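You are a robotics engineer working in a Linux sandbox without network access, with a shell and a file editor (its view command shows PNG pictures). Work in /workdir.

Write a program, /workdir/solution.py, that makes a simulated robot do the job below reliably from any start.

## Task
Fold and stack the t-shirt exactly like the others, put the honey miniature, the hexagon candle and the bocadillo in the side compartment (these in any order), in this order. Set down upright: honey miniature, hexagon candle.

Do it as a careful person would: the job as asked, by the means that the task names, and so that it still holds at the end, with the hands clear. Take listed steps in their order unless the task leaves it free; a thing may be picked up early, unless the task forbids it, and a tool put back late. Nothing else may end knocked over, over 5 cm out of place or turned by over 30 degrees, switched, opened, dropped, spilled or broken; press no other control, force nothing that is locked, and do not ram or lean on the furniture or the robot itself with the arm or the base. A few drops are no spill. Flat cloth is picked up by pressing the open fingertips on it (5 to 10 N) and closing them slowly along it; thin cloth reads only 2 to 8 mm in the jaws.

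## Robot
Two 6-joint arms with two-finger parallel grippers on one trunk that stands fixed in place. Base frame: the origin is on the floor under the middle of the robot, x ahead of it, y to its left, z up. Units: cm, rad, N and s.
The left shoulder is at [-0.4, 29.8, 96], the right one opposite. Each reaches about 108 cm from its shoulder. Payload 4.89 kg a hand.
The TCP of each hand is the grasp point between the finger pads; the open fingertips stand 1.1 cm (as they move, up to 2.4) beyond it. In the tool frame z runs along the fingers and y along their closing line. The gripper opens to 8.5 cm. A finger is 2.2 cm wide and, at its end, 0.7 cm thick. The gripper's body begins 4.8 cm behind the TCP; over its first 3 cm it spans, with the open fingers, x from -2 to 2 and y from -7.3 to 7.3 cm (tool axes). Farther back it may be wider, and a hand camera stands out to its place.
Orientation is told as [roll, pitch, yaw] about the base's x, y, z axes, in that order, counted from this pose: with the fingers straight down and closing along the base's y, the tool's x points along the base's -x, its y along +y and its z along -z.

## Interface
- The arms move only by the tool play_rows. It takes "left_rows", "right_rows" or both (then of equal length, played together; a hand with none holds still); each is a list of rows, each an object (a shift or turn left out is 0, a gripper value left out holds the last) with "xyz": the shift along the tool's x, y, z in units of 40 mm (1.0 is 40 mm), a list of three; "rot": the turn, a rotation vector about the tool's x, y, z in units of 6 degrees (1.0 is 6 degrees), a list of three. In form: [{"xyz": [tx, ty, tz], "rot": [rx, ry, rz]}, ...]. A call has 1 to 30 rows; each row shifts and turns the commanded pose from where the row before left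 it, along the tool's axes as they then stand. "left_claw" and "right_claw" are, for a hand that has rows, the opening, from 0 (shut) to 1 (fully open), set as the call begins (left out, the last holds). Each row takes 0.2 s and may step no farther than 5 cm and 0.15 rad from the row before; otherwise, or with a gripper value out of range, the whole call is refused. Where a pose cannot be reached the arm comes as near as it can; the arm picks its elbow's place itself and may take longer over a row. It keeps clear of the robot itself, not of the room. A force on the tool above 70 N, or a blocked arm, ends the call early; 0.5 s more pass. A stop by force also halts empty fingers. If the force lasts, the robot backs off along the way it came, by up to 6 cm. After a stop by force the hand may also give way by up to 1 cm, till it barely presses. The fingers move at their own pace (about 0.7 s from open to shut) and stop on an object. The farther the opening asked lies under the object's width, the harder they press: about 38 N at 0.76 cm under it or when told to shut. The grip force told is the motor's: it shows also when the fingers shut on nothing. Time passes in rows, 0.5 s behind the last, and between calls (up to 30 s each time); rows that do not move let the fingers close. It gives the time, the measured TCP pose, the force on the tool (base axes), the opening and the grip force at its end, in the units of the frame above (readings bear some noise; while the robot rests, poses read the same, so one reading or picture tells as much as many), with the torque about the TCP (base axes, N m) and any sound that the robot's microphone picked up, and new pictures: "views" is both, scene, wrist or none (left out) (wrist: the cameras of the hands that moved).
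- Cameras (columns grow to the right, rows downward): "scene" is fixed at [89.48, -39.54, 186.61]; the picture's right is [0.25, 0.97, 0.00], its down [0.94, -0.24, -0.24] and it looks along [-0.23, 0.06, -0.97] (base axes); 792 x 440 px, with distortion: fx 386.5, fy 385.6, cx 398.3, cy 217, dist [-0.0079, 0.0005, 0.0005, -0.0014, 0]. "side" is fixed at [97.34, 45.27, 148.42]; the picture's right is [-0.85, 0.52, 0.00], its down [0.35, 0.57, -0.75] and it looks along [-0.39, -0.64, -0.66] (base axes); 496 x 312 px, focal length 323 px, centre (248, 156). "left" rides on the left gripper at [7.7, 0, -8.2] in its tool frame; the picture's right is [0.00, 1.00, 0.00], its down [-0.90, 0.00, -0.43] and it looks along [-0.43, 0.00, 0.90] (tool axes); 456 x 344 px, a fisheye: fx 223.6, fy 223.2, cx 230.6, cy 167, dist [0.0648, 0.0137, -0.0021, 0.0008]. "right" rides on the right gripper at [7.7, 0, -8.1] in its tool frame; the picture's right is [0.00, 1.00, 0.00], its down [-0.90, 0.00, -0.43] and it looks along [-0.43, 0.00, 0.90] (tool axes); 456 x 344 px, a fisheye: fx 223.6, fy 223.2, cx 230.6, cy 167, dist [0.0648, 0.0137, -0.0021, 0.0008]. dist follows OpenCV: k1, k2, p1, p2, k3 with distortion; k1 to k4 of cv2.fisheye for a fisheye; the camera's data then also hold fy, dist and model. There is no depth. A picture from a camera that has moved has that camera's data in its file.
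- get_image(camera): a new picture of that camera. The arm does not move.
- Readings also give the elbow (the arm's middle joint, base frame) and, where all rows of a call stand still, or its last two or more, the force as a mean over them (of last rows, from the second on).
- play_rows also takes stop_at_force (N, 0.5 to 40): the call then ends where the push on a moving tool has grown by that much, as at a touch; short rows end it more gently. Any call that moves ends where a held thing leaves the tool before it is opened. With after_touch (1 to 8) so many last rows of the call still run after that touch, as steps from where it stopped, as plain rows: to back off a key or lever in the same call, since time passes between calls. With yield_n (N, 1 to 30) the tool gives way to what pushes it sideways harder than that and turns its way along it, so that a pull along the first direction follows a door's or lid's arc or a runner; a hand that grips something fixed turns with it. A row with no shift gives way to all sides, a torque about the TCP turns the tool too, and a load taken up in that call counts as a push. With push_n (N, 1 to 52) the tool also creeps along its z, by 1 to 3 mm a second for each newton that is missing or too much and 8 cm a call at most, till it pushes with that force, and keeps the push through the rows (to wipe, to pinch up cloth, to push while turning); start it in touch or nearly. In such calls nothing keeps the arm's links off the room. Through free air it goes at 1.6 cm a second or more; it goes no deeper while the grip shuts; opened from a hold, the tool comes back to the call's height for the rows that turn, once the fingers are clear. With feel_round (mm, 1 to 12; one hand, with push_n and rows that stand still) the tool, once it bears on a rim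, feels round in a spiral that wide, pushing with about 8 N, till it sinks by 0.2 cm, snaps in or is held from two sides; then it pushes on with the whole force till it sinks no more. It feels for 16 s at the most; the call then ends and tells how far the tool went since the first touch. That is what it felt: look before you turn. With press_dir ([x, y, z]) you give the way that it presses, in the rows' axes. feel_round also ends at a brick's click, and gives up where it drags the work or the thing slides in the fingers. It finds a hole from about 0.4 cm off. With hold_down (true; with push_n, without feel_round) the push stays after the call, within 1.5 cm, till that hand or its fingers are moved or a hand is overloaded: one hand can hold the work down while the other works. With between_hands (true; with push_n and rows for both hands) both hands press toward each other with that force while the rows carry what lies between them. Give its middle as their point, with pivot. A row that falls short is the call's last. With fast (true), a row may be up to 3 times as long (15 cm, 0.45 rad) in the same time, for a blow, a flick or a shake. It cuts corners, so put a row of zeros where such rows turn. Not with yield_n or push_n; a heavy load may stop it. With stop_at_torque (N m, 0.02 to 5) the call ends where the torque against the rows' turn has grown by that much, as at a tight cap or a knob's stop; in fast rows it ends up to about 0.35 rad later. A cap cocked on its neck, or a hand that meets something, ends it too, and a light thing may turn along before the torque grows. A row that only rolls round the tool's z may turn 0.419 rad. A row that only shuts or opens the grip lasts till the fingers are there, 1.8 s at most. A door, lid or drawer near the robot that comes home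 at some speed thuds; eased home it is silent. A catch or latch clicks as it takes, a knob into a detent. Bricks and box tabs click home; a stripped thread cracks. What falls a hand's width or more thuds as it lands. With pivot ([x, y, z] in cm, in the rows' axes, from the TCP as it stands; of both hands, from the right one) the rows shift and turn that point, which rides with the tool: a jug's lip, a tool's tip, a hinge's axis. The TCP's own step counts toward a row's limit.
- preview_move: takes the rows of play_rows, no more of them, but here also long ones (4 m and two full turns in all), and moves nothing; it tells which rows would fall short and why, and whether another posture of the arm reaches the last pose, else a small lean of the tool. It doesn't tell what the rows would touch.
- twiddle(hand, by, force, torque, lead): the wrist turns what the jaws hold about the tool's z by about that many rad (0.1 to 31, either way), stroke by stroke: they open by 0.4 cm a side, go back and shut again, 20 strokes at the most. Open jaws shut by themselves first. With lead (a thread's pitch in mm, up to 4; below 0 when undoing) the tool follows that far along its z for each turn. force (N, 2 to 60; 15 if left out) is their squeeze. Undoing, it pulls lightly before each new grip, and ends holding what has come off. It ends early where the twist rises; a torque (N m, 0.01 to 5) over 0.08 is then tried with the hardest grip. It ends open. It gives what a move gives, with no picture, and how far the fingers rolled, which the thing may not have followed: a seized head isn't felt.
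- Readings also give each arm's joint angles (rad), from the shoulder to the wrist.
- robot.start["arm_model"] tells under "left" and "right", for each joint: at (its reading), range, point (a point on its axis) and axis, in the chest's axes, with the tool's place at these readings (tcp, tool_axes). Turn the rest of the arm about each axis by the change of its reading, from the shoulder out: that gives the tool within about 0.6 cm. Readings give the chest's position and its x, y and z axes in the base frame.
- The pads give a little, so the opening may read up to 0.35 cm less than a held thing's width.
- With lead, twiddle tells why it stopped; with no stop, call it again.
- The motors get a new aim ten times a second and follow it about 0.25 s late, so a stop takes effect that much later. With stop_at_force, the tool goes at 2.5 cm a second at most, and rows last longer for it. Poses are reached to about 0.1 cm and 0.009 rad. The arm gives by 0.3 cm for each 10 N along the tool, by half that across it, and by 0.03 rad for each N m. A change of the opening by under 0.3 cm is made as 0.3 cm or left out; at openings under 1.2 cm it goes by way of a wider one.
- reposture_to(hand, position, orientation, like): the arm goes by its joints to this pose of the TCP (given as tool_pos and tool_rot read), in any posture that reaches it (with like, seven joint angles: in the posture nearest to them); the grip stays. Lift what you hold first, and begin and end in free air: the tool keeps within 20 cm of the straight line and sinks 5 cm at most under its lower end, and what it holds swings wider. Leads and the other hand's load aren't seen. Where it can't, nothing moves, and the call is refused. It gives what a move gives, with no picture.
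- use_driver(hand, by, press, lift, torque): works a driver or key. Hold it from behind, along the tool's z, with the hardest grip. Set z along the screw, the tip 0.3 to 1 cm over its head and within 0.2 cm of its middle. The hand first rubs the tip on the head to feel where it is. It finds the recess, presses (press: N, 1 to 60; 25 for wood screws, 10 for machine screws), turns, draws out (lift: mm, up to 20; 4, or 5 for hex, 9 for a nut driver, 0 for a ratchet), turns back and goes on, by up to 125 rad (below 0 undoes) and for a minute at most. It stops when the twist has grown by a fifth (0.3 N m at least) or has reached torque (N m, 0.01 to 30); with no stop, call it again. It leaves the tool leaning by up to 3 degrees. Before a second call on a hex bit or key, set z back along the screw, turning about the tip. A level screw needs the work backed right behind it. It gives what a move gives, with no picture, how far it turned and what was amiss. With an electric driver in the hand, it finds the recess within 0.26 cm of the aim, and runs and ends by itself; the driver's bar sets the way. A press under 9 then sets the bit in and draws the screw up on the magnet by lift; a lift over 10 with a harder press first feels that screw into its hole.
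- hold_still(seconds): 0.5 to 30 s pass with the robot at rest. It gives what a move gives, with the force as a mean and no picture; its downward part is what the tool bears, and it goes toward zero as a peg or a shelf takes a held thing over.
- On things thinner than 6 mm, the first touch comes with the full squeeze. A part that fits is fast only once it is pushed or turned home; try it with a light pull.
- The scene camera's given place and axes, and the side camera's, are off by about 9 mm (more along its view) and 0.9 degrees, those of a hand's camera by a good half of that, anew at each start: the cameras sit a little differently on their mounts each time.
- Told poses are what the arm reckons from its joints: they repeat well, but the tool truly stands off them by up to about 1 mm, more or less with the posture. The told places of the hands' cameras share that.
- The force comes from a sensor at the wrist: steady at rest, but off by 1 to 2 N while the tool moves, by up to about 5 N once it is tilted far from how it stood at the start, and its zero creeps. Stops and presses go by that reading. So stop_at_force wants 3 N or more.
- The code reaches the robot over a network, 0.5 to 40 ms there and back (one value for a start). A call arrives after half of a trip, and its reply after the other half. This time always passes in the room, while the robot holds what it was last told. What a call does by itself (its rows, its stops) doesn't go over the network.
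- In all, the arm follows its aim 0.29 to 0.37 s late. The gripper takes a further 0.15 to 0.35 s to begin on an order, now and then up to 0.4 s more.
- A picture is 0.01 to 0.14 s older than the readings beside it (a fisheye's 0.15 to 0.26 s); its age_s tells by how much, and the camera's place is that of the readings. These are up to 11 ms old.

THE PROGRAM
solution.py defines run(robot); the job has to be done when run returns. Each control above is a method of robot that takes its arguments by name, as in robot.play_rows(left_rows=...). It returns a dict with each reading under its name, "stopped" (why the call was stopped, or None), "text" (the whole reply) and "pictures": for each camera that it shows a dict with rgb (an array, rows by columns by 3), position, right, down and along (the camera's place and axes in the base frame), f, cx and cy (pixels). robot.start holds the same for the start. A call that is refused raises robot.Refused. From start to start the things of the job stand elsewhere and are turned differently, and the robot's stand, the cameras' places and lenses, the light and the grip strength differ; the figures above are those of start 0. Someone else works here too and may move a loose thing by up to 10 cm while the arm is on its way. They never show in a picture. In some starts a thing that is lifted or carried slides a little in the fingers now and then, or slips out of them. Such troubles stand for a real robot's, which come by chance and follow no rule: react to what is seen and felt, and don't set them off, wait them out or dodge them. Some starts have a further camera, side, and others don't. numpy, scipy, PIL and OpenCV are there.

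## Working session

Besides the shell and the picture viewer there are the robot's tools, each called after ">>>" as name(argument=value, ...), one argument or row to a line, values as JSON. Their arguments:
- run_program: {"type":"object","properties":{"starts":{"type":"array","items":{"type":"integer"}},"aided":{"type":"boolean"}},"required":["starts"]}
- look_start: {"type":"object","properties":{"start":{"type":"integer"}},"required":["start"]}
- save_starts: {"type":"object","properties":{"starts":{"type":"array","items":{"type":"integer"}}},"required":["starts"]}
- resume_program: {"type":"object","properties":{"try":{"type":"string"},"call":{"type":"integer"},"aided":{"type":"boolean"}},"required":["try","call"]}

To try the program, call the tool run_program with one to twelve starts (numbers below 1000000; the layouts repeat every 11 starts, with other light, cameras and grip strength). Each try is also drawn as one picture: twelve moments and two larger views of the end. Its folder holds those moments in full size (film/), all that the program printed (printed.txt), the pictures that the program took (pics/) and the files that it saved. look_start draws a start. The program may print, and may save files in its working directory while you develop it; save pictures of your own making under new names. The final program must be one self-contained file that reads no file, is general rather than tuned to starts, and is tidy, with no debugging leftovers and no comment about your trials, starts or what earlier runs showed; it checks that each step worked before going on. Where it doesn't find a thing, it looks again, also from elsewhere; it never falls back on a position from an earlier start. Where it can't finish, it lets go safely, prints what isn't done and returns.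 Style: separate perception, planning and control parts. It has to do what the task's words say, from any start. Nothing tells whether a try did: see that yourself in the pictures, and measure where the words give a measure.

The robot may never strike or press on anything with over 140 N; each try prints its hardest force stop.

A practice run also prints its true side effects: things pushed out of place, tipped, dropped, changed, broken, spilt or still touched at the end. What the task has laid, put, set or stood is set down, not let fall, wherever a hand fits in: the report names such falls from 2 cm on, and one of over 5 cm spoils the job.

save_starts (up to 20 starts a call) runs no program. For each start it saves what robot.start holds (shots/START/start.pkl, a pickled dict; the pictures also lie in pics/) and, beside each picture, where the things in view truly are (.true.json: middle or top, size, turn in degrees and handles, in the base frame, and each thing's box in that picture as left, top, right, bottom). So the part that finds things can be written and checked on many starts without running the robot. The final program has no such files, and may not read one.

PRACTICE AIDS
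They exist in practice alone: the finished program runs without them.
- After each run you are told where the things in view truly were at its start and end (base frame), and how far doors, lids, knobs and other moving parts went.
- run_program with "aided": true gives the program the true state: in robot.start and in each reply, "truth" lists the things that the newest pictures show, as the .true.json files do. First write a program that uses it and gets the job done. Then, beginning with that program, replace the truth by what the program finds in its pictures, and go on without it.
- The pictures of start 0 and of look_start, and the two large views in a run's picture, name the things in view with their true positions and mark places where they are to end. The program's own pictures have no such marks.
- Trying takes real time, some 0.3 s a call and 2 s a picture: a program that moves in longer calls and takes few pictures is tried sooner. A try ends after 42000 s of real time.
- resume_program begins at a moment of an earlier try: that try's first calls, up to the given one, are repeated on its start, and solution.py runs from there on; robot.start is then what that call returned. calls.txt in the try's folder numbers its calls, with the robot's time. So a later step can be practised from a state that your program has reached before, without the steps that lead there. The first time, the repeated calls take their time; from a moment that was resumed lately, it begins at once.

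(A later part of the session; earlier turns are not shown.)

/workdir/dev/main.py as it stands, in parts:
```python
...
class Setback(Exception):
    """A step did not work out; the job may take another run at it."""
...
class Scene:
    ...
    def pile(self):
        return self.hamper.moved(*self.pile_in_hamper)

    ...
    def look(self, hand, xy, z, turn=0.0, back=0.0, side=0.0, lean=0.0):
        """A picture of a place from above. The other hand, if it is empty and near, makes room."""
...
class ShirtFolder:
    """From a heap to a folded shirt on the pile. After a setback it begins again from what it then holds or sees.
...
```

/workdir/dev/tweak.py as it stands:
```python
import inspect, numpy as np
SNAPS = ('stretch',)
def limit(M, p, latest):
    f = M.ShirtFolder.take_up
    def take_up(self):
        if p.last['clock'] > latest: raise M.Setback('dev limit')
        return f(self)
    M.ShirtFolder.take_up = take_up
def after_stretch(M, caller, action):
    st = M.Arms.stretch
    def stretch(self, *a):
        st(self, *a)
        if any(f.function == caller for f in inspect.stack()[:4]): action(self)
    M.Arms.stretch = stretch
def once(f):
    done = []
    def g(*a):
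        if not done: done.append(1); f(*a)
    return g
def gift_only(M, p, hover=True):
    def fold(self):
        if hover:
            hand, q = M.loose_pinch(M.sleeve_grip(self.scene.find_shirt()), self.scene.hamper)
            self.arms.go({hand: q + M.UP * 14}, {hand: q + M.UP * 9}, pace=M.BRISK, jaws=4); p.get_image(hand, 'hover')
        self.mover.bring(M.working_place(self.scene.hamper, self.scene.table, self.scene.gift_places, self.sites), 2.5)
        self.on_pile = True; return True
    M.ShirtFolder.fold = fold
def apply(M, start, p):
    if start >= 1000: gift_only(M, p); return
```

View /workdir/v/a.png

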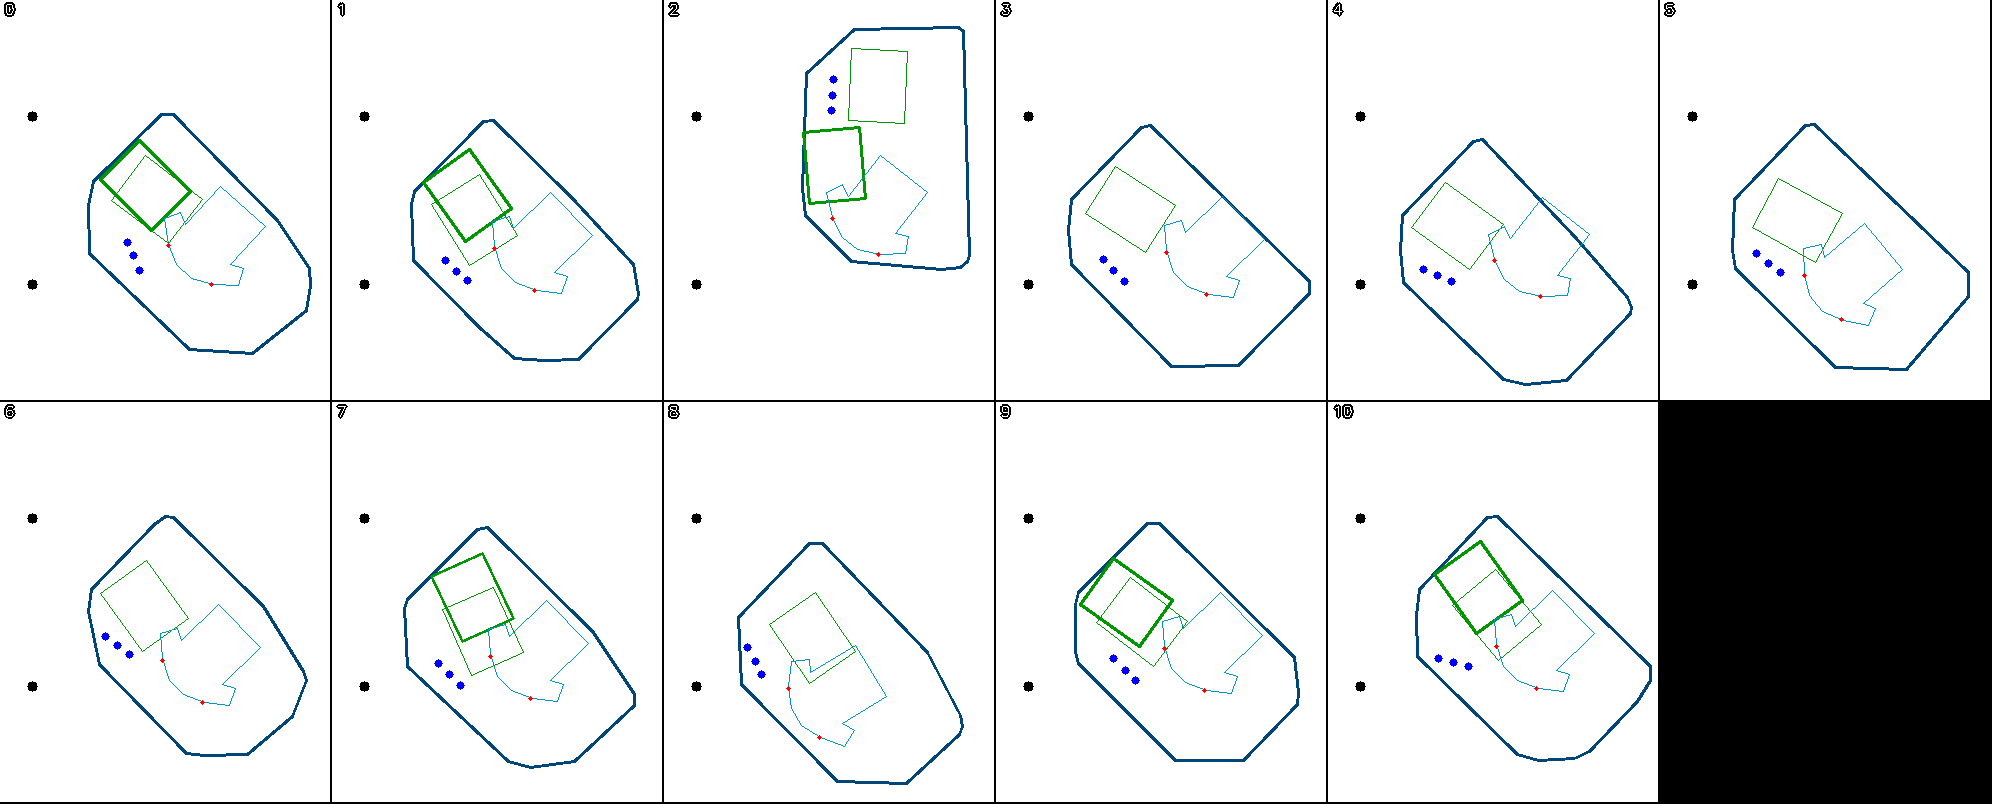

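```bash
cd /workdir/dev; cat harness.py; cat >> tweak.py <<'EOF'
    if start % 2: M.SHOULDER_BITE = 2.6
    forced = start in (553, 554, 556)
    limit(M, p, 330 if forced else 190)
    if start in (553, 554):
        cf = M.ShirtFolder.check_fold
        @once
        def fail(): raise M.Setback('forced untidy')
        def check_fold(self):
            cf(self); fail()
        M.ShirtFolder.check_fold = check_fold
    if start == 556:
        fs = M.ShirtFolder.fold_sides
        @once
        def fail(self):
            self.scene.look("right", self.scene.pile((self.MIDDLE_X, 0)), 112, 0, 16, 0)
            raise M.Setback('forced doubled')
        def fold_sides(self):
            fail(self); fs(self)
        M.ShirtFolder.fold_sides = fold_sides
EOF
cat ../solution.py; cp -r src src_018
```

```text
"""dev only: runs main.run with logging and picture capture"""
import sys, time, pickle, inspect, traceback, numpy as np, importlib, os
np.set_printoptions(precision=2, suppress=True, linewidth=220)
def short(v):
    if type(v).__name__ == 'Frame': return f'F({v.origin[0]:.1f},{v.origin[1]:.1f},{np.degrees(v.angle)%360:.1f})'
    if type(v).__name__ == 'GiftKind': return v.name[:5]
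    if isinstance(v, np.ndarray): return str(v) if v.size < 13 else f'arr{v.shape}'
    if isinstance(v, (float, np.floating)): return f'{v:.3g}'
    if isinstance(v, dict): return '{' + ' '.join(f'{k[0]}:{short(x)}' for k, x in v.items()) + '}'
    if isinstance(v, (list, tuple)): return '(' + ' '.join(short(x) for x in v[:8]) + ')'
    return str(v) if v is None or isinstance(v, (int, str, bool, np.bool_)) else type(v).__name__
class Proxy:
    def __init__(s, robot, M):
        s.r = robot; s.M = M; s.Refused = robot.Refused; s.start = {k: v for k, v in robot.start.items() if k != 'truth'}; s.last = robot.start
        s.f = open('log.txt', 'a'); s.t0 = time.time(); s.calls = 0; s.n = 0; s.scene = None; s.save = True
    def say(s, *a): print(f"#{s.calls} [{s.last['clock']:.0f}s r{time.time()-s.t0:.0f}]", *a, file=s.f, flush=True)
    def state(s): return ' '.join(f"{h[0].upper()}{np.array(s.last[h+'_tool_pos'])} F{np.round(s.last[h+'_force'],1)} w{s.last[h+'_width']}" for h in ('left', 'right'))
    def where(s):
        names = [f.f_code.co_name for f, _ in traceback.walk_stack(None) if f.f_code.co_filename.endswith('main.py')]
        return next((n for n in names if n not in ('camera', 'look', '<listcomp>', '_play', 'attempt', 'go', 'move', 'carry', 'set_jaws', 'travel')), '').strip('_')
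    def play_rows(s, **k):
        try: s.last = r = s.r.play_rows(**k); s.calls += 1
        except s.Refused as e: s.say('  !! REFUSED', s.where(), str(e)[:150]); raise
        bad = [l for l in r['text'].split('\n') if 'out of reach' in l or 'short' in l or 'would meet' in l]
        if bad: s.say('  !!', s.where(), bad[0][:220])
        if r['stopped']: s.say('  !!' if 'stop_at_force' not in k else '  touch', s.where(), r['stopped'][:110], s.state())
        w = s.where()
        if w in ('press', 'stretch', 'grasp') or any(k.get(h+'_claw') == 0 for h in ('left', 'right')): s.say('    ', w, s.state(), *([f"g{r['left_grip_force']}/{r['right_grip_force']}"] if w == 'grasp' else []))
        return {k: v for k, v in r.items() if k != 'truth'}
    def hold_still(s, **k):
        s.last = r = s.r.hold_still(**k); s.calls += 1; s.say('   hold', s.state()); return {k: v for k, v in r.items() if k != 'truth'}
    def get_image(s, camera, tag=None):
        r = s.r.get_image(camera=camera); s.calls += 1; sc = s.scene
        if s.save:
            d = {'pic': r['pictures'][camera], 'truth': r.get('truth'), 'error': sc and sc.errors.get(camera), 'state': {k: v for k, v in s.last.items() if k not in ('pictures', 'text', 'truth')}}
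            if sc and sc.pile_in_hamper: d['pile'] = (sc.pile.origin, sc.pile.angle); d['pile_z'] = sc.pile_z; d['table'] = sc.table
            pickle.dump(d, open(f'{s.n:03d}{tag or s.where()}_{camera}.pkl', 'wb')); s.n += 1
        return {k: v for k, v in r.items() if k != 'truth'}
    def extra(s, tag):
        for c in ('scene', 'side'):
            if c in s.start['pictures']: s.get_image(c, tag)
def instrument(M, p, snaps=()):
    def wrap_fn(owner, name, show_args=False):
        f = getattr(owner, name)
        def g(*a, **k):
            if owner is not M: p.say('>', name)
            if name == 'survey': p.scene = a[0]
            t = time.process_time()
            try: r = f(*a, **k)
            except M.Setback as e: p.say('< SETBACK', name, e, p.state()); raise
            if owner is M: p.say('  ', name, short(r), f'cpu{time.process_time()-t:.1f}')
            else: p.say('<', name, short(r), p.state())
            if name in snaps: p.extra('after_' + name.strip('_'))
            return r
        setattr(owner, name, g)
    for n in 'spot_pile calibrate fit_pile fit_hamper spot_gifts spot_loose_cloth sleeve_grip protruding_grip loose_pinch lowest_point catch_pose fit_collar shoulder_pinches judge_fold fit_gift working_place'.split(): wrap_fn(M, n)
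    for c, names in ((M.Scene, 'survey find_shirt'), (M.HamperMover, '_slide'), (M.ShirtFolder, 'take_up _catch_lowest _change_hands lay_out check_lay take_shoulders lay_double fold_sides _pat check_fold put_down'), (M.GiftPacker, '_carry')):
        for n in names.split(): wrap_fn(c, n)
    st = M.Arms.stretch
    def stretch(self, *a):
        st(self, *a); p.say('   span', round(self.span(), 1))
        if 'stretch' in snaps: p.extra('stretch_' + inspect.stack()[1].function)
    M.Arms.stretch = stretch
def run(robot, start):
    import main as M, tweak
    p = Proxy(robot, M); tweak.apply(M, start, p); instrument(M, p, tweak.SNAPS)
    try: M.run(p)
    except Exception: p.say(traceback.format_exc()); print('CRASH')
    p.extra('end'); p.say('end')
import sys, os, re
sys.path.insert(0, '/workdir/dev')
def run(robot):
    import harness
    m = re.search(r'start(\d+)', os.getcwd())
    harness.run(robot, int(m.group(1)) if m else 0)
```

>>> run_program(
  starts=[550,551,552,553,554,555,556,557,558,559,560,563],
  aided=true,
)

```text
start 550: the program ran to its end; ended at 296 s after 186 calls; force stops 0; side effects: none; picture: runs/018_start550/film.png
truly, at the start (base frame, cm): yellow t-shirt middle [86.6, -64.5, 77.7], its own corners (two of the hem, then the upper outer ends) [[89.2, -62.2, 74.7], [85.8, -63.0, 74.6], [76.7, -61.2, 74.6], [94.3, -71.0, 75.0]], the middle of its top edge [84.5, -68.8, 74.7], 20% lying open; honey miniature middle [53.6, -21.0, 78.1], turned -67.0 degrees; side compartment top [58.3, 8.3, 75.1], turned 142.0 degrees; hexagon candle middle [56.5, -27.7, 77.8], turned -67.0 degrees; bocadillo middle [59.6, -34.9, 76.6], turned -67.0 degrees; folded yellow t-shirt middle [72.1, -2.6, 78.2], turned 142.0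 degrees; gift hamper middle [68.3, 0.4, 76.3], turned 142.0 degrees; folded yellow t-shirt middle [72.2, -3.3, 76.1], turned 141.0 degrees; gift board middle [56.7, -28.1, 74.9], turned -67.0 degrees
truly, at the end (base frame, cm): yellow t-shirt middle [72.6, -1.7, 80.4], its own corners (two of the hem, then the upper outer ends) [[68.7, -8.9, 79.5], [65.3, -7.1, 79.4], [70.9, -5.2, 79.7], [67.6, -1.0, 79.4]], the middle of its top edge [66.9, -11.0, 79.4], 29% lying open; honey miniature middle [63.1, 15.0, 77.9], turned -116.0 degrees; side compartment top [58.3, 8.0, 75.1], turned 142.0 degrees; hexagon candle middle [58.1, 7.9, 77.6], turned 53.0 degrees; bocadillo middle [53.0, 1.4, 76.4], turned 51.0 degrees
Done.

start 551: the program ran to its end; ended at 281 s after 185 calls; force stops 0; side effects: none; picture: runs/018_start551/film.png
truly, at the start (base frame, cm): yellow t-shirt middle [95.2, -68.1, 77.7], its own corners (two of the hem, then the upper outer ends) [[97.3, -65.3, 74.7], [94.1, -66.7, 74.6], [84.8, -66.6, 74.6], [103.9, -73.1, 75.0]], the middle of its top edge [93.8, -72.6, 74.7], 19% lying open; honey miniature middle [57.5, -40.2, 78.1], turned 137.0 degrees; side compartment top [54.6, 1.3, 75.1], turned 120.0 degrees; hexagon candle middle [52.1, -35.3, 77.8], turned 137.0 degrees; bocadillo middle [46.3, -29.9, 76.6], turned 137.0 degrees; folded yellow t-shirt middle [63.5, -13.9, 78.2], turned 121.0 degrees; gift hamper middle [61.1, -9.7, 76.3], turned 120.0 degrees; folded yellow t-shirt middle [63.2, -13.7, 76.1], turned 120.0 degrees; gift board middle [51.8, -34.9, 74.9], turned 137.0 degrees
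truly, at the end (base frame, cm): yellow t-shirt middle [64.4, -13.4, 80.4], its own corners (two of the hem, then the upper outer ends) [[58.2, -16.4, 79.6], [53.3, -12.0, 79.6], [62.7, -16.2, 80.2], [58.7, -11.5, 79.3]], the middle of its top edge [55.2, -19.3, 79.6], 29% lying open; honey miniature middle [47.3, -2.8, 77.9], turned 138.0 degrees; side compartment top [54.5, 1.4, 75.1], turned 121.0 degrees; hexagon candle middle [54.4, 1.4, 77.6], turned -149.0 degrees; bocadillo middle [61.5, 5.7, 76.4], turned -149.0 degrees
Done.

start 552: the program ran to its end; ended at 297 s after 187 calls; force stops 0; side effects: none; picture: runs/018_start552/film.png
truly, at the start (base frame, cm): yellow t-shirt middle [77.2, -4.7, 77.7], its own corners (two of the hem, then the upper outer ends) [[80.7, -4.3, 74.7], [77.5, -3.0, 74.6], [71.2, 3.8, 74.6], [79.7, -14.6, 75.0]], the middle of its top edge [73.0, -6.9, 74.7], 19% lying open; honey miniature middle [73.7, 45.1, 78.1], turned 86.0 degrees; side compartment top [97.6, 70.1, 75.1], turned 86.0 degrees; hexagon candle middle [74.2, 52.4, 77.8], turned 86.0 degrees; bocadillo middle [74.7, 60.3, 76.6], turned 86.0 degrees; gift board middle [74.2, 52.9, 74.9], turned 86.0 degrees
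truly, at the end (base frame, cm): yellow t-shirt middle [95.0, 52.5, 80.4], its own corners (two of the hem, then the upper outer ends) [[86.9, 52.7, 79.8], [86.8, 56.7, 79.4], [92.8, 53.5, 79.7], [91.9, 57.8, 79.3]], the middle of its top edge [84.6, 53.0, 78.6], 27% lying open; honey miniature middle [88.2, 70.8, 77.9], turned 12.0 degrees; side compartment top [97.3, 69.8, 75.1], turned 85.0 degrees; hexagon candle middle [106.1, 69.4, 77.6], turned -4.0 degrees; bocadillo middle [96.8, 70.4, 76.4], turned -1.0 degrees
Done.

start 553: the program ran to its end; ended at 435 s after 267 calls; force stops 0; side effects: none; picture: runs/018_start553/film.png
truly, at the start (base frame, cm): yellow t-shirt middle [82.4, -68.8, 77.7], its own corners (two of the hem, then the upper outer ends) [[85.0, -66.4, 74.7], [81.6, -67.3, 74.6], [72.4, -65.7, 74.6], [90.3, -75.2, 75.0]], the middle of its top edge [80.4, -73.1, 74.7], 19% lying open; honey miniature middle [43.4, -29.7, 78.1], turned -45.0 degrees; side compartment top [46.5, 2.8, 75.1], turned 146.0 degrees; hexagon candle middle [48.6, -34.9, 77.8], turned -45.0 degrees; bocadillo middle [54.2, -40.4, 76.6], turned -45.0 degrees; folded yellow t-shirt middle [61.0, -7.1, 78.2], turned 146.0 degrees; gift board middle [49.0, -35.2, 74.9], turned -45.0 degrees; gift hamper middle [57.0, -4.4, 76.3], turned 146.0 degrees; folded yellow t-shirt middle [61.2, -7.8, 76.1], turned 145.0 degrees
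truly, at the end (base frame, cm): yellow t-shirt middle [62.2, -5.3, 80.4], its own corners (two of the hem, then the upper outer ends) [[59.1, -6.5, 79.8], [52.1, -11.2, 79.7], [60.2, -10.0, 79.8], [54.8, -5.3, 79.4]], the middle of its top edge [56.7, -16.2, 79.4], 29% lying open; honey miniature middle [51.0, 9.6, 77.9], turned 57.0 degrees; side compartment top [46.5, 2.9, 75.1], turned 145.0 degrees; hexagon candle middle [46.4, 2.7, 77.6], turned 56.0 degrees; bocadillo middle [41.7, -4.2, 76.4], turned 56.0 degrees
Setback with the shirt: forced untidy
Setback with the shirt: the hands do not hold the ends of its diagonal
Done.

start 554: the program ran to its end; ended at 648 s after 434 calls; force stops 0; side effects: none; picture: runs/018_start554/film.png
truly, at the start (base frame, cm): yellow t-shirt middle [90.0, -82.6, 77.7], its own corners (two of the hem, then the upper outer ends) [[92.7, -80.4, 74.7], [89.2, -81.1, 74.6], [80.2, -78.8, 74.6], [97.3, -89.6, 75.0]], the middle of its top edge [87.6, -86.8, 74.7], 19% lying open; honey miniature middle [51.3, -40.7, 78.1], turned 156.0 degrees; side compartment top [44.4, -5.0, 75.1], turned 142.0 degrees; hexagon candle middle [44.6, -37.7, 77.8], turned 156.0 degrees; bocadillo middle [37.4, -34.5, 76.6], turned 156.0 degrees; folded yellow t-shirt middle [58.4, -15.7, 78.2], turned 143.0 degrees; gift hamper middle [54.5, -12.8, 76.3], turned 142.0 degrees; folded yellow t-shirt middle [58.5, -16.5, 76.1], turned 142.0 degrees; gift board middle [44.2, -37.5, 74.9], turned 156.0 degrees
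truly, at the end (base frame, cm): yellow t-shirt middle [59.3, -14.4, 79.3], its own corners (two of the hem, then the upper outer ends) [[55.9, -18.4, 79.8], [49.8, -19.4, 76.2], [57.5, -16.3, 80.0], [53.1, -16.8, 77.0]], the middle of its top edge [52.5, -23.2, 79.6], 26% lying open; honey miniature middle [42.6, -14.6, 77.2], turned -129.0 degrees; side compartment top [47.6, -6.9, 75.1], turned 141.0 degrees; hexagon candle middle [46.9, -7.6, 76.9], turned -131.0 degrees; bocadillo middle [50.8, 0.4, 76.8], turned -131.0 degrees
Setback with the shirt: forced untidy
Setback with the shirt: the fold is not neat
Setback with the shirt: dev limit
Setback with the shirt: dev limit
Setback with the shirt: dev limit
Setback with the shirt: dev limit
Setback with the shirt: dev limit
Setback with the shirt: dev limit
Setback with a gift: it does not stand in the compartment
Setback with a gift: it does not stand in the compartment
Setback with a gift: a finger came down on something
Setback with a gift: a finger came down on something
Setback with a gift: a finger came down on something
Not done: fold the t-shirt neatly onto its pile; put the honey miniature in the side compartment

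start 555: the program ran to its end; ended at 256 s after 165 calls; force stops 0; side effects: none; picture: runs/018_start555/film.png
truly, at the start (base frame, cm): yellow t-shirt middle [91.8, -69.5, 77.7], its own corners (two of the hem, then the upper outer ends) [[94.5, -67.2, 74.7], [91.0, -67.9, 74.6], [82.0, -65.8, 74.6], [99.3, -76.2, 75.0]], the middle of its top edge [89.6, -73.7, 74.7], 19% lying open; honey miniature middle [49.8, -36.1, 78.1], turned 140.0 degrees; side compartment top [47.2, -3.6, 75.1], turned 150.0 degrees; hexagon candle middle [44.2, -31.5, 77.8], turned 140.0 degrees; bocadillo middle [38.1, -26.4, 76.6], turned 140.0 degrees; folded yellow t-shirt middle [62.5, -12.3, 78.2], turned 150.0 degrees; gift hamper middle [58.3, -10.0, 76.3], turned 150.0 degrees; folded yellow t-shirt middle [62.6, -12.9, 76.1], turned 150.0 degrees; gift board middle [43.8, -31.2, 74.9], turned 140.0 degrees
truly, at the end (base frame, cm): yellow t-shirt middle [63.0, -11.0, 80.6], its own corners (two of the hem, then the upper outer ends) [[59.6, -17.8, 80.0], [55.7, -16.6, 79.4], [62.2, -13.9, 80.4], [57.4, -12.0, 79.4]], the middle of its top edge [58.6, -20.6, 79.4], 27% lying open; honey miniature middle [42.9, -10.9, 77.9], turned 149.0 degrees; side compartment top [47.2, -3.6, 75.1], turned 150.0 degrees; hexagon candle middle [47.1, -3.8, 77.6], turned -120.0 degrees; bocadillo middle [51.3, 3.6, 76.4], turned -120.0 degrees
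Done.

start 556: the program ran to its end; ended at 356 s after 227 calls; force stops 0; side effects: none; picture: runs/018_start556/film.png
truly, at the start (base frame, cm): yellow t-shirt middle [95.2, -59.1, 77.7], its own corners (two of the hem, then the upper outer ends) [[98.2, -57.3, 74.7], [94.7, -57.5, 74.6], [86.1, -54.0, 74.6], [101.6, -67.0, 75.0]], the middle of its top edge [92.4, -62.9, 74.7], 19% lying open; honey miniature middle [54.6, -25.8, 78.1], turned 144.0 degrees; side compartment top [54.7, 8.9, 75.1], turned 125.0 degrees; hexagon candle middle [48.7, -21.5, 77.8], turned 144.0 degrees; bocadillo middle [42.4, -16.8, 76.6], turned 144.0 degrees; folded yellow t-shirt middle [64.8, -5.5, 78.2], turned 125.0 degrees; gift hamper middle [62.0, -1.6, 76.3], turned 125.0 degrees; folded yellow t-shirt middle [64.2, -5.2, 76.1], turned 124.0 degrees; gift board middle [48.3, -21.2, 74.9], turned 144.0 degrees
truly, at the end (base frame, cm): yellow t-shirt middle [92.4, -32.3, 75.3], its own corners (two of the hem, then the upper outer ends) [[92.2, -4.5, 74.7], [81.3, -27.9, 75.6], [97.8, -55.0, 77.2], [72.3, -27.9, 75.4]], the middle of its top edge [88.0, -48.9, 74.7], 56% lying open; honey miniature middle [54.6, -25.8, 78.1], turned 144.0 degrees; side compartment top [54.7, 8.9, 75.1], turned 125.0 degrees; hexagon candle middle [48.7, -21.5, 77.8], turned 144.0 degrees; bocadillo middle [42.4, -16.8, 76.6], turned 144.0 degrees
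Setback with the shirt: forced doubled
Setback with the shirt: it does not lie face up
Setback with the shirt: it does not lie face up
Setback with the shirt: dev limit
Setback with the shirt: dev limit
Setback with the shirt: dev limit
Setback with the shirt: dev limit
Setback with the shirt: dev limit
Not done: fold the t-shirt neatly onto its pile; put the honey miniature in the side compartment; put the hexagon candle in the side compartment; put the bocadillo in the side compartment

start 557: the program ran to its end; ended at 259 s after 158 calls; force stops 0; side effects: none; picture: runs/018_start557/film.png
truly, at the start (base frame, cm): yellow t-shirt middle [91.1, -76.5, 77.7], its own corners (two of the hem, then the upper outer ends) [[93.5, -74.0, 74.7], [90.2, -75.1, 74.6], [81.0, -74.0, 74.6], [99.3, -82.4, 75.0]], the middle of its top edge [89.4, -81.0, 74.7], 19% lying open; honey miniature middle [43.2, -30.6, 78.1], turned -46.0 degrees; side compartment top [60.2, -2.5, 75.1], turned 113.0 degrees; hexagon candle middle [48.3, -35.8, 77.8], turned -46.0 degrees; bocadillo middle [53.8, -41.4, 76.6], turned -46.0 degrees; folded yellow t-shirt middle [67.1, -18.8, 78.2], turned 113.0 degrees; gift board middle [48.6, -36.2, 74.9], turned -46.0 degrees; gift hamper middle [65.2, -14.4, 76.3], turned 113.0 degrees; folded yellow t-shirt middle [67.1, -19.0, 76.1], turned 112.0 degrees
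truly, at the end (base frame, cm): yellow t-shirt middle [90.2, -26.8, 75.4], its own corners (two of the hem, then the upper outer ends) [[97.4, -52.1, 74.8], [82.8, -32.6, 76.1], [86.8, -1.4, 76.2], [74.0, -40.3, 74.7]], the middle of its top edge [84.5, -22.2, 75.7], 49% lying open; honey miniature middle [43.2, -30.6, 78.1], turned -46.0 degrees; side compartment top [60.1, -2.4, 75.1], turned 113.0 degrees; hexagon candle middle [48.3, -35.8, 77.8], turned -46.0 degrees; bocadillo middle [53.8, -41.4, 76.6], turned -46.0 degrees
Setback with the shirt: the hands do not hold the ends of its diagonal
Setback with the shirt: the hands do not hold the ends of its diagonal
Setback with the shirt: it does not lie face up
Setback with the shirt: dev limit
Setback with the shirt: dev limit
Setback with the shirt: dev limit
Setback with the shirt: dev limit
Setback with the shirt: dev limit
Not done: fold the t-shirt neatly onto its pile; put the honey miniature in the side compartment; put the hexagon candle in the side compartment; put the bocadillo in the side compartment

start 558: the program ran to its end; ended at 255 s after 169 calls; force stops 0; side effects: none; picture: runs/018_start558/film.png
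truly, at the start (base frame, cm): yellow t-shirt middle [88.8, -81.0, 77.7], its own corners (two of the hem, then the upper outer ends) [[89.8, -77.6, 74.7], [87.3, -80.1, 74.6], [78.6, -83.3, 74.6], [98.8, -82.4, 75.0]], the middle of its top edge [89.3, -85.7, 74.7], 19% lying open; honey miniature middle [38.6, -35.8, 78.1], turned 117.0 degrees; side compartment top [56.9, -7.0, 75.1], turned 124.0 degrees; hexagon candle middle [35.3, -29.3, 77.8], turned 117.0 degrees; bocadillo middle [31.7, -22.3, 76.6], turned 117.0 degrees; gift hamper middle [64.0, -17.7, 76.3], turned 124.0 degrees; folded yellow t-shirt middle [66.7, -21.7, 78.2], turned 124.0 degrees; folded yellow t-shirt middle [66.1, -21.4, 76.1], turned 123.0 degrees; gift board middle [35.1, -28.9, 74.9], turned 117.0 degrees
truly, at the end (base frame, cm): yellow t-shirt middle [67.0, -21.1, 80.7], its own corners (two of the hem, then the upper outer ends) [[60.9, -26.9, 79.4], [58.1, -23.8, 79.4], [64.7, -23.1, 80.9], [64.3, -19.4, 79.4]], the middle of its top edge [58.5, -27.3, 80.7], 27% lying open; honey miniature middle [49.8, -11.8, 77.9], turned 120.0 degrees; side compartment top [56.9, -7.1, 75.1], turned 124.0 degrees; hexagon candle middle [56.7, -7.4, 77.6], turned -147.0 degrees; bocadillo middle [63.7, -2.5, 76.4], turned 33.0 degrees
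Done.

start 559: the program ran to its end; ended at 307 s after 192 calls; force stops 0; side effects: none; picture: runs/018_start559/film.png
truly, at the start (base frame, cm): yellow t-shirt middle [86.4, -62.8, 77.7], its own corners (two of the hem, then the upper outer ends) [[89.0, -60.5, 74.7], [85.6, -61.2, 74.6], [76.5, -59.2, 74.6], [93.9, -69.5, 75.0]], the middle of its top edge [84.2, -67.0, 74.7], 20% lying open; honey miniature middle [59.5, -38.9, 78.1], turned 135.0 degrees; side compartment top [52.8, -1.6, 75.1], turned 141.0 degrees; hexagon candle middle [54.3, -33.8, 77.8], turned 135.0 degrees; bocadillo middle [48.7, -28.2, 76.6], turned 135.0 degrees; folded yellow t-shirt middle [66.5, -12.7, 78.2], turned 141.0 degrees; gift hamper middle [62.7, -9.7, 76.3], turned 141.0 degrees; folded yellow t-shirt middle [66.5, -13.4, 76.1], turned 140.0 degrees; gift board middle [54.0, -33.4, 74.9], turned 135.0 degrees
truly, at the end (base frame, cm): yellow t-shirt middle [66.6, -11.4, 80.4], its own corners (two of the hem, then the upper outer ends) [[64.5, -19.5, 79.8], [59.4, -16.9, 79.5], [63.8, -13.9, 79.7], [60.5, -13.6, 79.4]], the middle of its top edge [59.7, -19.1, 79.4], 29% lying open; honey miniature middle [47.7, -8.3, 77.9], turned 124.0 degrees; side compartment top [52.9, -1.7, 75.1], turned 142.0 degrees; hexagon candle middle [52.7, -1.9, 77.6], turned -127.0 degrees; bocadillo middle [57.5, 4.5, 76.4], turned -127.0 degrees
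Done.

start 560: the program ran to its end; ended at 300 s after 184 calls; force stops 0; side effects: none; picture: runs/018_start560/film.png
truly, at the start (base frame, cm): yellow t-shirt middle [96.4, -67.9, 77.7], its own corners (two of the hem, then the upper outer ends) [[99.4, -66.0, 74.7], [95.9, -66.2, 74.6], [87.3, -62.8, 74.6], [102.9, -75.6, 75.0]], the middle of its top edge [93.6, -71.7, 74.7], 20% lying open; honey miniature middle [45.2, -28.2, 78.1], turned -14.0 degrees; side compartment top [66.3, 3.9, 75.1], turned 129.0 degrees; hexagon candle middle [52.3, -29.9, 77.8], turned -14.0 degrees; bocadillo middle [60.0, -31.8, 76.6], turned -14.0 degrees; gift board middle [52.8, -30.1, 74.9], turned -14.0 degrees; gift hamper middle [74.3, -6.2, 76.3], turned 129.0 degrees; folded yellow t-shirt middle [77.4, -9.9, 78.2], turned 129.0 degrees; folded yellow t-shirt middle [76.8, -9.7, 76.1], turned 128.0 degrees
truly, at the end (base frame, cm): yellow t-shirt middle [77.3, -10.1, 80.6], its own corners (two of the hem, then the upper outer ends) [[71.0, -14.9, 79.5], [67.6, -13.2, 79.4], [76.1, -12.1, 80.6], [72.7, -8.6, 79.4]], the middle of its top edge [69.6, -18.1, 79.2], 27% lying open; honey miniature middle [73.0, 8.8, 77.9], turned 25.0 degrees; side compartment top [66.7, 3.8, 75.1], turned 128.0 degrees; hexagon candle middle [66.4, 3.6, 77.6], turned 37.0 degrees; bocadillo middle [60.0, -1.1, 76.4], turned 38.0 degrees
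Done.

start 563: the program ran to its end; ended at 268 s after 159 calls; force stops 0; side effects: none; picture: runs/018_start563/film.png
truly, at the start (base frame, cm): yellow t-shirt middle [77.2, -4.7, 77.7], its own corners (two of the hem, then the upper outer ends) [[80.7, -4.3, 74.7], [77.5, -3.0, 74.6], [71.2, 3.8, 74.6], [79.7, -14.6, 75.0]], the middle of its top edge [73.0, -6.9, 74.7], 19% lying open; honey miniature middle [73.7, 45.1, 78.1], turned 86.0 degrees; side compartment top [97.6, 70.1, 75.1], turned 86.0 degrees; hexagon candle middle [74.2, 52.4, 77.8], turned 86.0 degrees; bocadillo middle [74.7, 60.3, 76.6], turned 86.0 degrees; gift board middle [74.2, 52.9, 74.9], turned 86.0 degrees
truly, at the end (base frame, cm): yellow t-shirt middle [102.8, -1.4, 75.1], its own corners (two of the hem, then the upper outer ends) [[111.2, 26.9, 75.5], [92.1, 1.6, 76.0], [103.9, -26.2, 75.1], [84.8, 7.5, 75.4]], the middle of its top edge [94.9, -14.7, 76.4], 55% lying open; honey miniature middle [73.7, 45.1, 78.1], turned 86.0 degrees; side compartment top [97.4, 70.2, 75.1], turned 86.0 degrees; hexagon candle middle [74.2, 52.4, 77.8], turned 86.0 degrees; bocadillo middle [74.7, 60.3, 76.6], turned 86.0 degrees
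Setback with the shirt: it does not lie face up
Setback with the shirt: it does not lie face up
Setback with the shirt: dev limit
Setback with the shirt: dev limit
Setback with the shirt: dev limit
Setback with the shirt: dev limit
Setback with the shirt: dev limit
Setback with the shirt: dev limit
Not done: fold the t-shirt neatly onto its pile; put the honey miniature in the side compartment; put the hexagon candle in the side compartment; put the bocadillo in the side compartment
```

```bash
cd /workdir/dev; cat t43.py; python t43.py 018 2>&1 | tail -30; cat rep.py
```

```text
from main import *; from data import *
for run in ('014','015','017'):
  for dd in sorted(glob.glob(f'/workdir/runs/{run}_start*')):
    s=dd.split('start')[-1]; out=''
    for d in load(run,s,'fold_sides_right'):
        P=Frame(*d['pile']); l=logo_point(Camera(d['pic'],d['error']),P((-6.7,0)),d['pile_z']+.6); out+=' dbl '+(str(P.local(l).round(1)) if l is not None else 'None')
    for d in load(run,s,'(is_neat|check_fold)_right'):
        P=Frame(*d['pile']); cam=Camera(d['pic'],d['error']); top=d['pile_z']; view = PlanView(cam, P, (-24, 24, -24, 24), top + 1.5, 0.2)
        g=view.grid[view.blobs(view.opened(cloth_mask(view), 0.4),200)[0]]; l=logo_point(cam,P(LOGO_AT),top+2.5); t=truth([d],'yellow t-shirt'); c=P.local(np.array(t['corners']))
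        out+=f" | seen {g.min(0).round(1)}{g.max(0).round(1)} logo {None if l is None else P.local(l).round(1)} true {c.min(0).round(1)}{c.max(0).round(1)} size {t.get('size')}"
    if out: print(s,out)
print(t)
220  dbl [-7.6 -0.8] | seen [ -8.8 -13.6][10.  10.8] logo [-0.4 -1. ] true [ -8.6 -12.5][9.9 8.9] size None
221  dbl [-7. -1.] | seen [ -8.8 -13. ][ 9.8 11. ] logo [-0.5 -1.4] true [ -8.2 -12.8][9.3 9.1] size None
222  dbl [-6.1 -0.6] | seen [ -9.6 -12.6][10.8 10. ] logo [-0.8 -1.1] true [ -9.5 -11.4][8.8 8.9] size None
223  dbl [-6.4 -0.8] | seen [-14.2 -12.4][10.6 12. ] logo [-0.3 -0.8] true [ -8.1 -12.4][10.8  9.4] size None
224  dbl [-6.4 -0.7] | seen [-14.4 -12.8][ 9.8 11.4] logo [-0.6 -0.9] true [ -7.7 -12.2][8.9 9.7] size None
225  dbl None dbl [-6.6 -0.8] | seen [-15.4 -13. ][10.4 11.2] logo [-0.5 -1.4] true [ -7.9 -12.2][9.7 8.6] size None
226  dbl [-6.5 -1. ] | seen [ -9.2 -12.2][10.4 10.8] logo [-0.3 -1. ] true [ -8.5 -11.7][9.5 9.4] size None
227  dbl [-7.4 -1. ] | seen [ -9.6 -13.6][10.8 11. ] logo [-0.6 -1.2] true [ -9.4 -12.8][10.1  8.7] size None
228  dbl [-6.9 -1. ] | seen [-10.4 -13.6][10.4 11.2] logo [-0.1 -1.8] true [ -9.1 -12.9][10.1  9.2] size None
229  dbl [-7.2 -1.7] | seen [-10.  -11.2][ 9.6 12. ] logo [-0.8 -0.8] true [-8.4 -9.9][ 8.9 11.5] size None
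230  dbl [-6.3 -0.7] | seen [ -9.6 -12.6][10.  10.8] logo [-0.8 -1.1] true [ -8.9 -11.7][10.2  9. ] size None
330  dbl None dbl [-6.   0.1] | seen [ -9.  -12.6][ 9.8 11.4] logo [-1.3  0.1] true [ -9.3 -12. ][ 9.7 10. ] size None
331  dbl [-6.9  0. ]
334  dbl [-6.2 -0.5]
335  dbl [-6.2 -0.3] | seen [ -8.6 -12.4][10.2 10.8] logo [-1.1 -0.2] true [ -8.6 -13. ][8.8 9.5] size None
336  dbl [-6.4 -0.8] | seen [ -9.6 -12.6][ 9.8 11.2] logo [-1.  -0.3] true [ -9.9 -12.8][9.  9.2] size None
338  dbl [-7.6 -0.2] | seen [ -9.6 -14. ][10.2 10.8] logo [-0.3 -0.6] true [ -9.6 -13.1][8.8 8.4] size None
340  dbl [-6.3 -0.7]
440  dbl [-7.  -0.4] | seen [ -9.8 -11. ][10.  11.6] logo [-0.6  0.6] true [-9.8 -9.9][ 9.7 10.2] size None
443  dbl [-6.5 -0.4] | seen [ -9.2 -10.8][ 9.8 12.2] logo [-1.1  0.9] true [-9.3 -9.8][ 8.6 11.6] size None
444  dbl [-6.3 -0.5] | seen [ -9.2 -11.4][10.  11.6] logo [-1.   0.7] true [ -9.  -10.6][ 9.5 10.9] size None
445  dbl [-7.7 -2.5] | seen [ -8.8 -10.6][ 9.8 12.8] logo [-1.5  0.9] true [-8.7 -8.4][ 7.6 12.7] size None
447  dbl [-7.5 -2.7] | seen [-10.8  -9.8][10.2 13.6] logo [-1.9  1.5] true [-10.8  -6.9][10.2 11.4] size None | seen [-10.8 -10.2][10.4 13. ] logo [-1.8  1.6] true [-10.8  -6.9][10.2 11.4] size None
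449  dbl [-8.  -0.3] | seen [ -9.  -12.2][10.  12.6] logo [-0.9  0.7] true [ -9.4 -11.6][ 9.4 11.1] size None
450  dbl None dbl [-7.5 -0.8] | seen [-10. -11.][ 9.6 11.2] logo [-1.2  0.1] true [ -9.6 -10.9][ 8.9 11. ] size None
{'name': 'yellow t-shirt', 'centre': [77.3, -9.9, 80.5], 'corners': [[63.3, -10.6, 79.9], [76.0, -23.7, 80.3], [90.5, -8.9, 80.8], [78.8, 2.7, 81.2]], 'top_z': 82.6, 'own_corners': [[71.4, -17.4, 79.4], [68.3, -14.3, 79.4], [74.9, -12.0, 79.7], [73.2, -7.1, 79.3]], 'lies_open': 0.27, 'neck': [70.7, -17.7, 80.1]}
"""rep.py run tags [box] : plan views in the pile frame + truth numbers"""
import sys; from main import *; from data import *
run=sys.argv[1]; tags=sys.argv[2].split(','); cell=float(os.environ.get('CELL',.13)); box=eval(os.environ.get('BOX','(-17,17,-17,17)'))
starts=sys.argv[3:] or sorted((d.split('start')[-1] for d in glob.glob(f'/workdir/runs/{run}_start*')),key=int); ims=[]
for s in starts:
    for tag in tags:
        for d in load(run,s,tag+'_(left|right)'):
            T=Frame(*d['pile']); cam=Camera(d['pic'],d['error']); im,px=rgbplan(cam,T,box,d['pile_z']+(1.5 if 'check' in tag else .8),cell); t=truth([d],'yellow t-shirt')
            cv2.polylines(im,[px(T(rectangle(*PILE_HALF)))],True,(255,0,0),1)
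            if t:
                c=T.local(np.array(t['corners'])); k=np.array(t['own_corners']+[t['neck']])
                cv2.polylines(im,[px(np.array(t['corners']))],True,(0,0,255),1)
                for i,p in enumerate(k): cv2.putText(im,str(i),tuple(px(p)+[-3,4]),0,.35,(0,0,0),1)
                e=np.linalg.norm(c-np.roll(c,1,0),axis=1)[:2]
                print(s,tag[:6],'x %.1f..%.1f y %.1f..%.1f'%(c[:,0].min(),c[:,0].max(),c[:,1].min(),c[:,1].max()),'size',np.sort(e).round(1),'top %.1f'%(t['top_z']-79.2),'own',*[f'({a:.1f},{b:.1f},{z-79.2:.1f})' for (a,b),z in zip(T.local(k),k[:,2])])
            ims.append(label(im,f'{s} {tag[:6]}'))
save(ims,int(os.environ.get('COLS',6)))
```

```bash
cd /workdir/runs; for s in 550 551 552 553 554 555 556 557 558 559 560 563; do echo "== $s"; grep -E "fit_collar|span|SETBACK|!!|< _catch_lowest|judge_fold" 018_start$s/log.txt | grep -v "dev limit" | sed -E 's/ L\[.*//; s/cpu[0-9.]+//; s/^#[0-9]+ \[([0-9]+)s r[0-9]+\] +/\1:/' | tr '\n' ';' | cut -c1-1500; echo; done
```

```text
== 550
114:< _catch_lowest 48.3;120:span 49.5;129:fit_collar (F(113.3,-4.0,223.0) 0.172 True) ;148:span 31.0;178:span 13.1;199:judge_fold (0.75 1.35) ;

== 551
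112:< _catch_lowest 49.1;117:span 48.0;126:fit_collar (F(110.3,-9.7,221.5) 0.214 True) ;144:span 31.0;170:span 13.1;189:judge_fold (0.75 1.46) ;

== 552
120:< _catch_lowest 47.1;125:span 48.0;133:fit_collar (F(105.8,13.9,235.5) 0.205 True) ;152:span 31.0;182:span 13.1;202:judge_fold (0.75 1.8) ;

== 553
95:< _catch_lowest 47.5;100:span 48.0;109:fit_collar (F(113.9,-10.2,221.5) 0.206 True) ;129:span 32.0;155:span 13.1;176:judge_fold (0.35 1.23) ;176:< SETBACK check_fold forced untidy;221:< _catch_lowest 46.2;249:< _catch_lowest 43;255:span 46.5;255:< SETBACK lay_out the hands do not hold the ends of its diagonal;280:< _catch_lowest 44.2;286:span 48.0;295:fit_collar (F(116.1,-8.3,233.2) 0.361 True) ;315:span 32.0;342:span 13.9;362:judge_fold (1.9 1.03) ;

== 554
101:< _catch_lowest 48.3;106:span 48.0;116:fit_collar (F(112.6,-16.0,219.4) 0.199 True) ;136:span 32.0;146:!! let_go left hand out of reach, approached as far as the arm can: row 1 (row 1: the arm would meet the other arm; short by 0.4 cm and 0.0 rad);170:span 13.1;192:judge_fold (1.35 0.897) ;192:< SETBACK check_fold forced untidy;231:< _catch_lowest 46.6;257:< _catch_lowest 43.8;263:span 48.0;273:fit_collar (F(113.6,-11.6,236.2) 0.284 True) ;294:span 31.5;324:span 13.9;348:judge_fold (5.15 1.17) ;350:judge_fold (5.75 1.09) ;352:judge_fold (5.15 1.11) ;353:judge_fold (5.75 1.17) ;353:< SETBACK check_fold the fold is not neat;496:< SETBACK _carry a finger came down on something;548:< SETBACK _carry a finger came down on something;593:< SETBACK _carry a finger came down on something;

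== 555
96:< _catch_lowest 47.9;102:span 48.0;110:fit_collar (F(100.2,-21.2,222.5) 0.179 True) ;132:span 32.0;164:span 13.1;183:judge_fold (0.5 0.834) ;

== 556
95:< _catch_lowest 48.7;101:span 48.0;110:fit_collar (F(109.0,-14.1,219.9) 0.154 True) ;128:span 32.0;140:< SETBACK fold_sides forced doubled;207:< _catch_lowest 30.6;236:< _catch_lowest 44.6;243:span 49.5;253:fit_collar (F(122.3,-30.3,181.2) 0.562 False) ;255:fit_collar (F(122.2,-30.6,181.2) 0.554 False) ;258:< SETBACK check_lay it does not lie face up;296:< _catch_lowest 44.2;321:< _catch_lowest 46.2;328:span 49.5;336:fit_collar (F(115.8,-16.7,216.4) 0.505 False) ;338:fit_collar (F(115.9,-16.8,216.4) 0.503 False) ;342:< SETBACK check_lay it does not lie face up;

== 557
116:< _catch_lowest 47.5;122:span 46.5;122:< SETBACK lay_out the hands do not hold the ends of its diagonal;148:< _catch_lowest 42.6;173:< _catch_lowest 41.8;178:span 46.5;178:< SETBACK lay_out the hands do not hold the ends of its diagonal;204:< _catch_lowest 45.8;211:span 49.5;220:fit_collar (F(118.1,-23.9,185.2) 0.937 False) ;223:fit_collar (F(117.9,-24.1,185.2) 0.927 False) ;226:< SETBACK check_lay it does not lie face up;

== 558
95:< _catch_lowest 47.5;100:span 48.0;111:fit_collar (F(93.3,-33.8,211.5) 0.148 True) ;130:span 32.0;163:span 12.4;184:judge_fold (1.15 1.14) ;

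== 559
110:< _catch_lowest 46.7;116:span 48.0;125:fit_collar (F(112.7,-6.3,222.0) 0.151 True) ;150:span 32.0;190:span 13.2;210:judge_fold (1.75 1.67) ;

== 560
118:< _catch_lowest 49.5;124:span 49.5;133:fit_collar (F(111.9,-4.7,223.5) 0.15 True) ;151:span 31.0;180:span 13.1;202:judge_fold (0.7 1.84) ;

== 563
119:< _catch_lowest 47.5;125:span 49.5;134:fit_collar (F(102.2,17.3,242.5) 0.178 False) ;137:fit_collar (F(102.1,17.6,243.0) 0.183 False) ;141:< SETBACK check_lay it does not lie face up;181:< _catch_lowest 48.2;204:< _catch_lowest 45;211:span 49.5;220:fit_collar (F(110.1,17.5,231.8) 0.463 False) ;223:fit_collar (F(108.6,18.7,234.3) 0.511 False) ;226:< SETBACK check_lay it does not lie face up;
```

```bash
cd /workdir/dev; CELL=0.11 python rep.py 018 check_fold
```

```text
550 check_ x -9.5..9.9 y -11.2..10.0 size [16.8 19.5] top 3.1 own (-1.3,7.3,0.3) (2.6,7.8,0.2) (-0.8,2.9,0.5) (4.3,1.6,0.2) (-1.2,10.0,0.2)
551 check_ x -9.7..10.3 y -10.7..10.4 size [18.1 20.1] top 3.1 own (0.6,6.4,0.4) (7.0,8.1,0.4) (-1.6,2.4,1.0) (4.5,3.3,0.1) (-0.1,10.3,0.4)
552 check_ x -9.4..9.1 y -10.6..10.9 size [16.8 18.8] top 3.3 own (-1.0,7.5,0.6) (3.0,8.1,0.2) (0.6,1.9,0.5) (4.8,3.2,0.1) (-0.9,9.9,-0.6)
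553 check_ x -8.9..9.5 y -11.3..10.0 size [17.  19.2] top 3.5 own (-0.7,5.7,0.8) (3.5,7.3,0.5) (-0.5,2.6,1.1) (3.7,3.0,0.2) (0.6,9.2,0.2)
553 check_ x -9.1..8.9 y -13.1..10.3 size [18.1 19.8] top 2.9 own (2.0,0.6,0.6) (5.3,8.3,0.5) (-0.8,2.9,0.6) (6.3,1.9,0.2) (-1.3,10.0,0.2)
554 check_ x -10.3..9.5 y -12.4..8.8 size [16.6 19.3] top 3.1 own (-1.7,6.3,0.2) (4.1,8.0,0.2) (-0.4,1.7,0.7) (3.4,0.5,0.1) (-0.7,9.4,0.2)
554 check_ x -8.1..8.8 y -11.7..10.8 size [16.3 18.1] top 3.2 own (0.3,3.8,0.6) (4.5,8.3,-3.0) (0.3,1.1,0.8) (3.5,4.2,-2.2) (0.2,9.6,0.2)
554 check_ x -8.1..8.8 y -11.7..10.8 size [16.3 18.1] top 3.2 own (0.3,3.8,0.6) (4.5,8.3,-3.0) (0.3,1.1,0.8) (3.5,4.2,-2.2) (0.2,9.6,0.2)
554 check_ x -8.1..8.8 y -11.7..10.8 size [16.3 18.1] top 3.2 own (0.3,3.8,0.6) (4.5,8.3,-3.0) (0.3,1.1,0.8) (3.5,4.2,-2.2) (0.2,9.6,0.2)
554 check_ x -8.1..8.8 y -11.7..10.8 size [16.3 18.1] top 3.2 own (0.3,3.8,0.6) (4.5,8.3,-3.0) (0.3,1.1,0.8) (3.5,4.2,-2.2) (0.2,9.6,0.2)
555 check_ x -9.2..9.2 y -11.7..9.5 size [16.1 19.2] top 3.7 own (-0.0,6.2,0.8) (4.0,7.0,0.2) (-0.4,1.5,1.2) (4.7,2.2,0.2) (-0.5,9.1,0.2)
558 check_ x -9.6..10.1 y -9.2..8.8 size [17.2 18.6] top 4.1 own (-1.0,7.8,0.2) (3.2,8.3,0.2) (-0.0,2.5,1.7) (3.2,0.7,0.2) (0.1,10.0,1.5)
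559 check_ x -9.1..11.5 y -11.2..10.7 size [16.6 19.7] top 3.5 own (-2.5,7.5,0.6) (3.1,8.3,0.3) (1.3,3.3,0.5) (4.2,5.1,0.2) (1.7,9.8,0.2)
560 check_ x -8.8..9.5 y -10.4..11.5 size [18.5 18.7] top 4.1 own (0.4,7.9,0.3) (4.0,9.5,0.2) (-0.6,2.2,1.4) (4.3,2.6,0.2) (-1.1,11.1,0.0)
```

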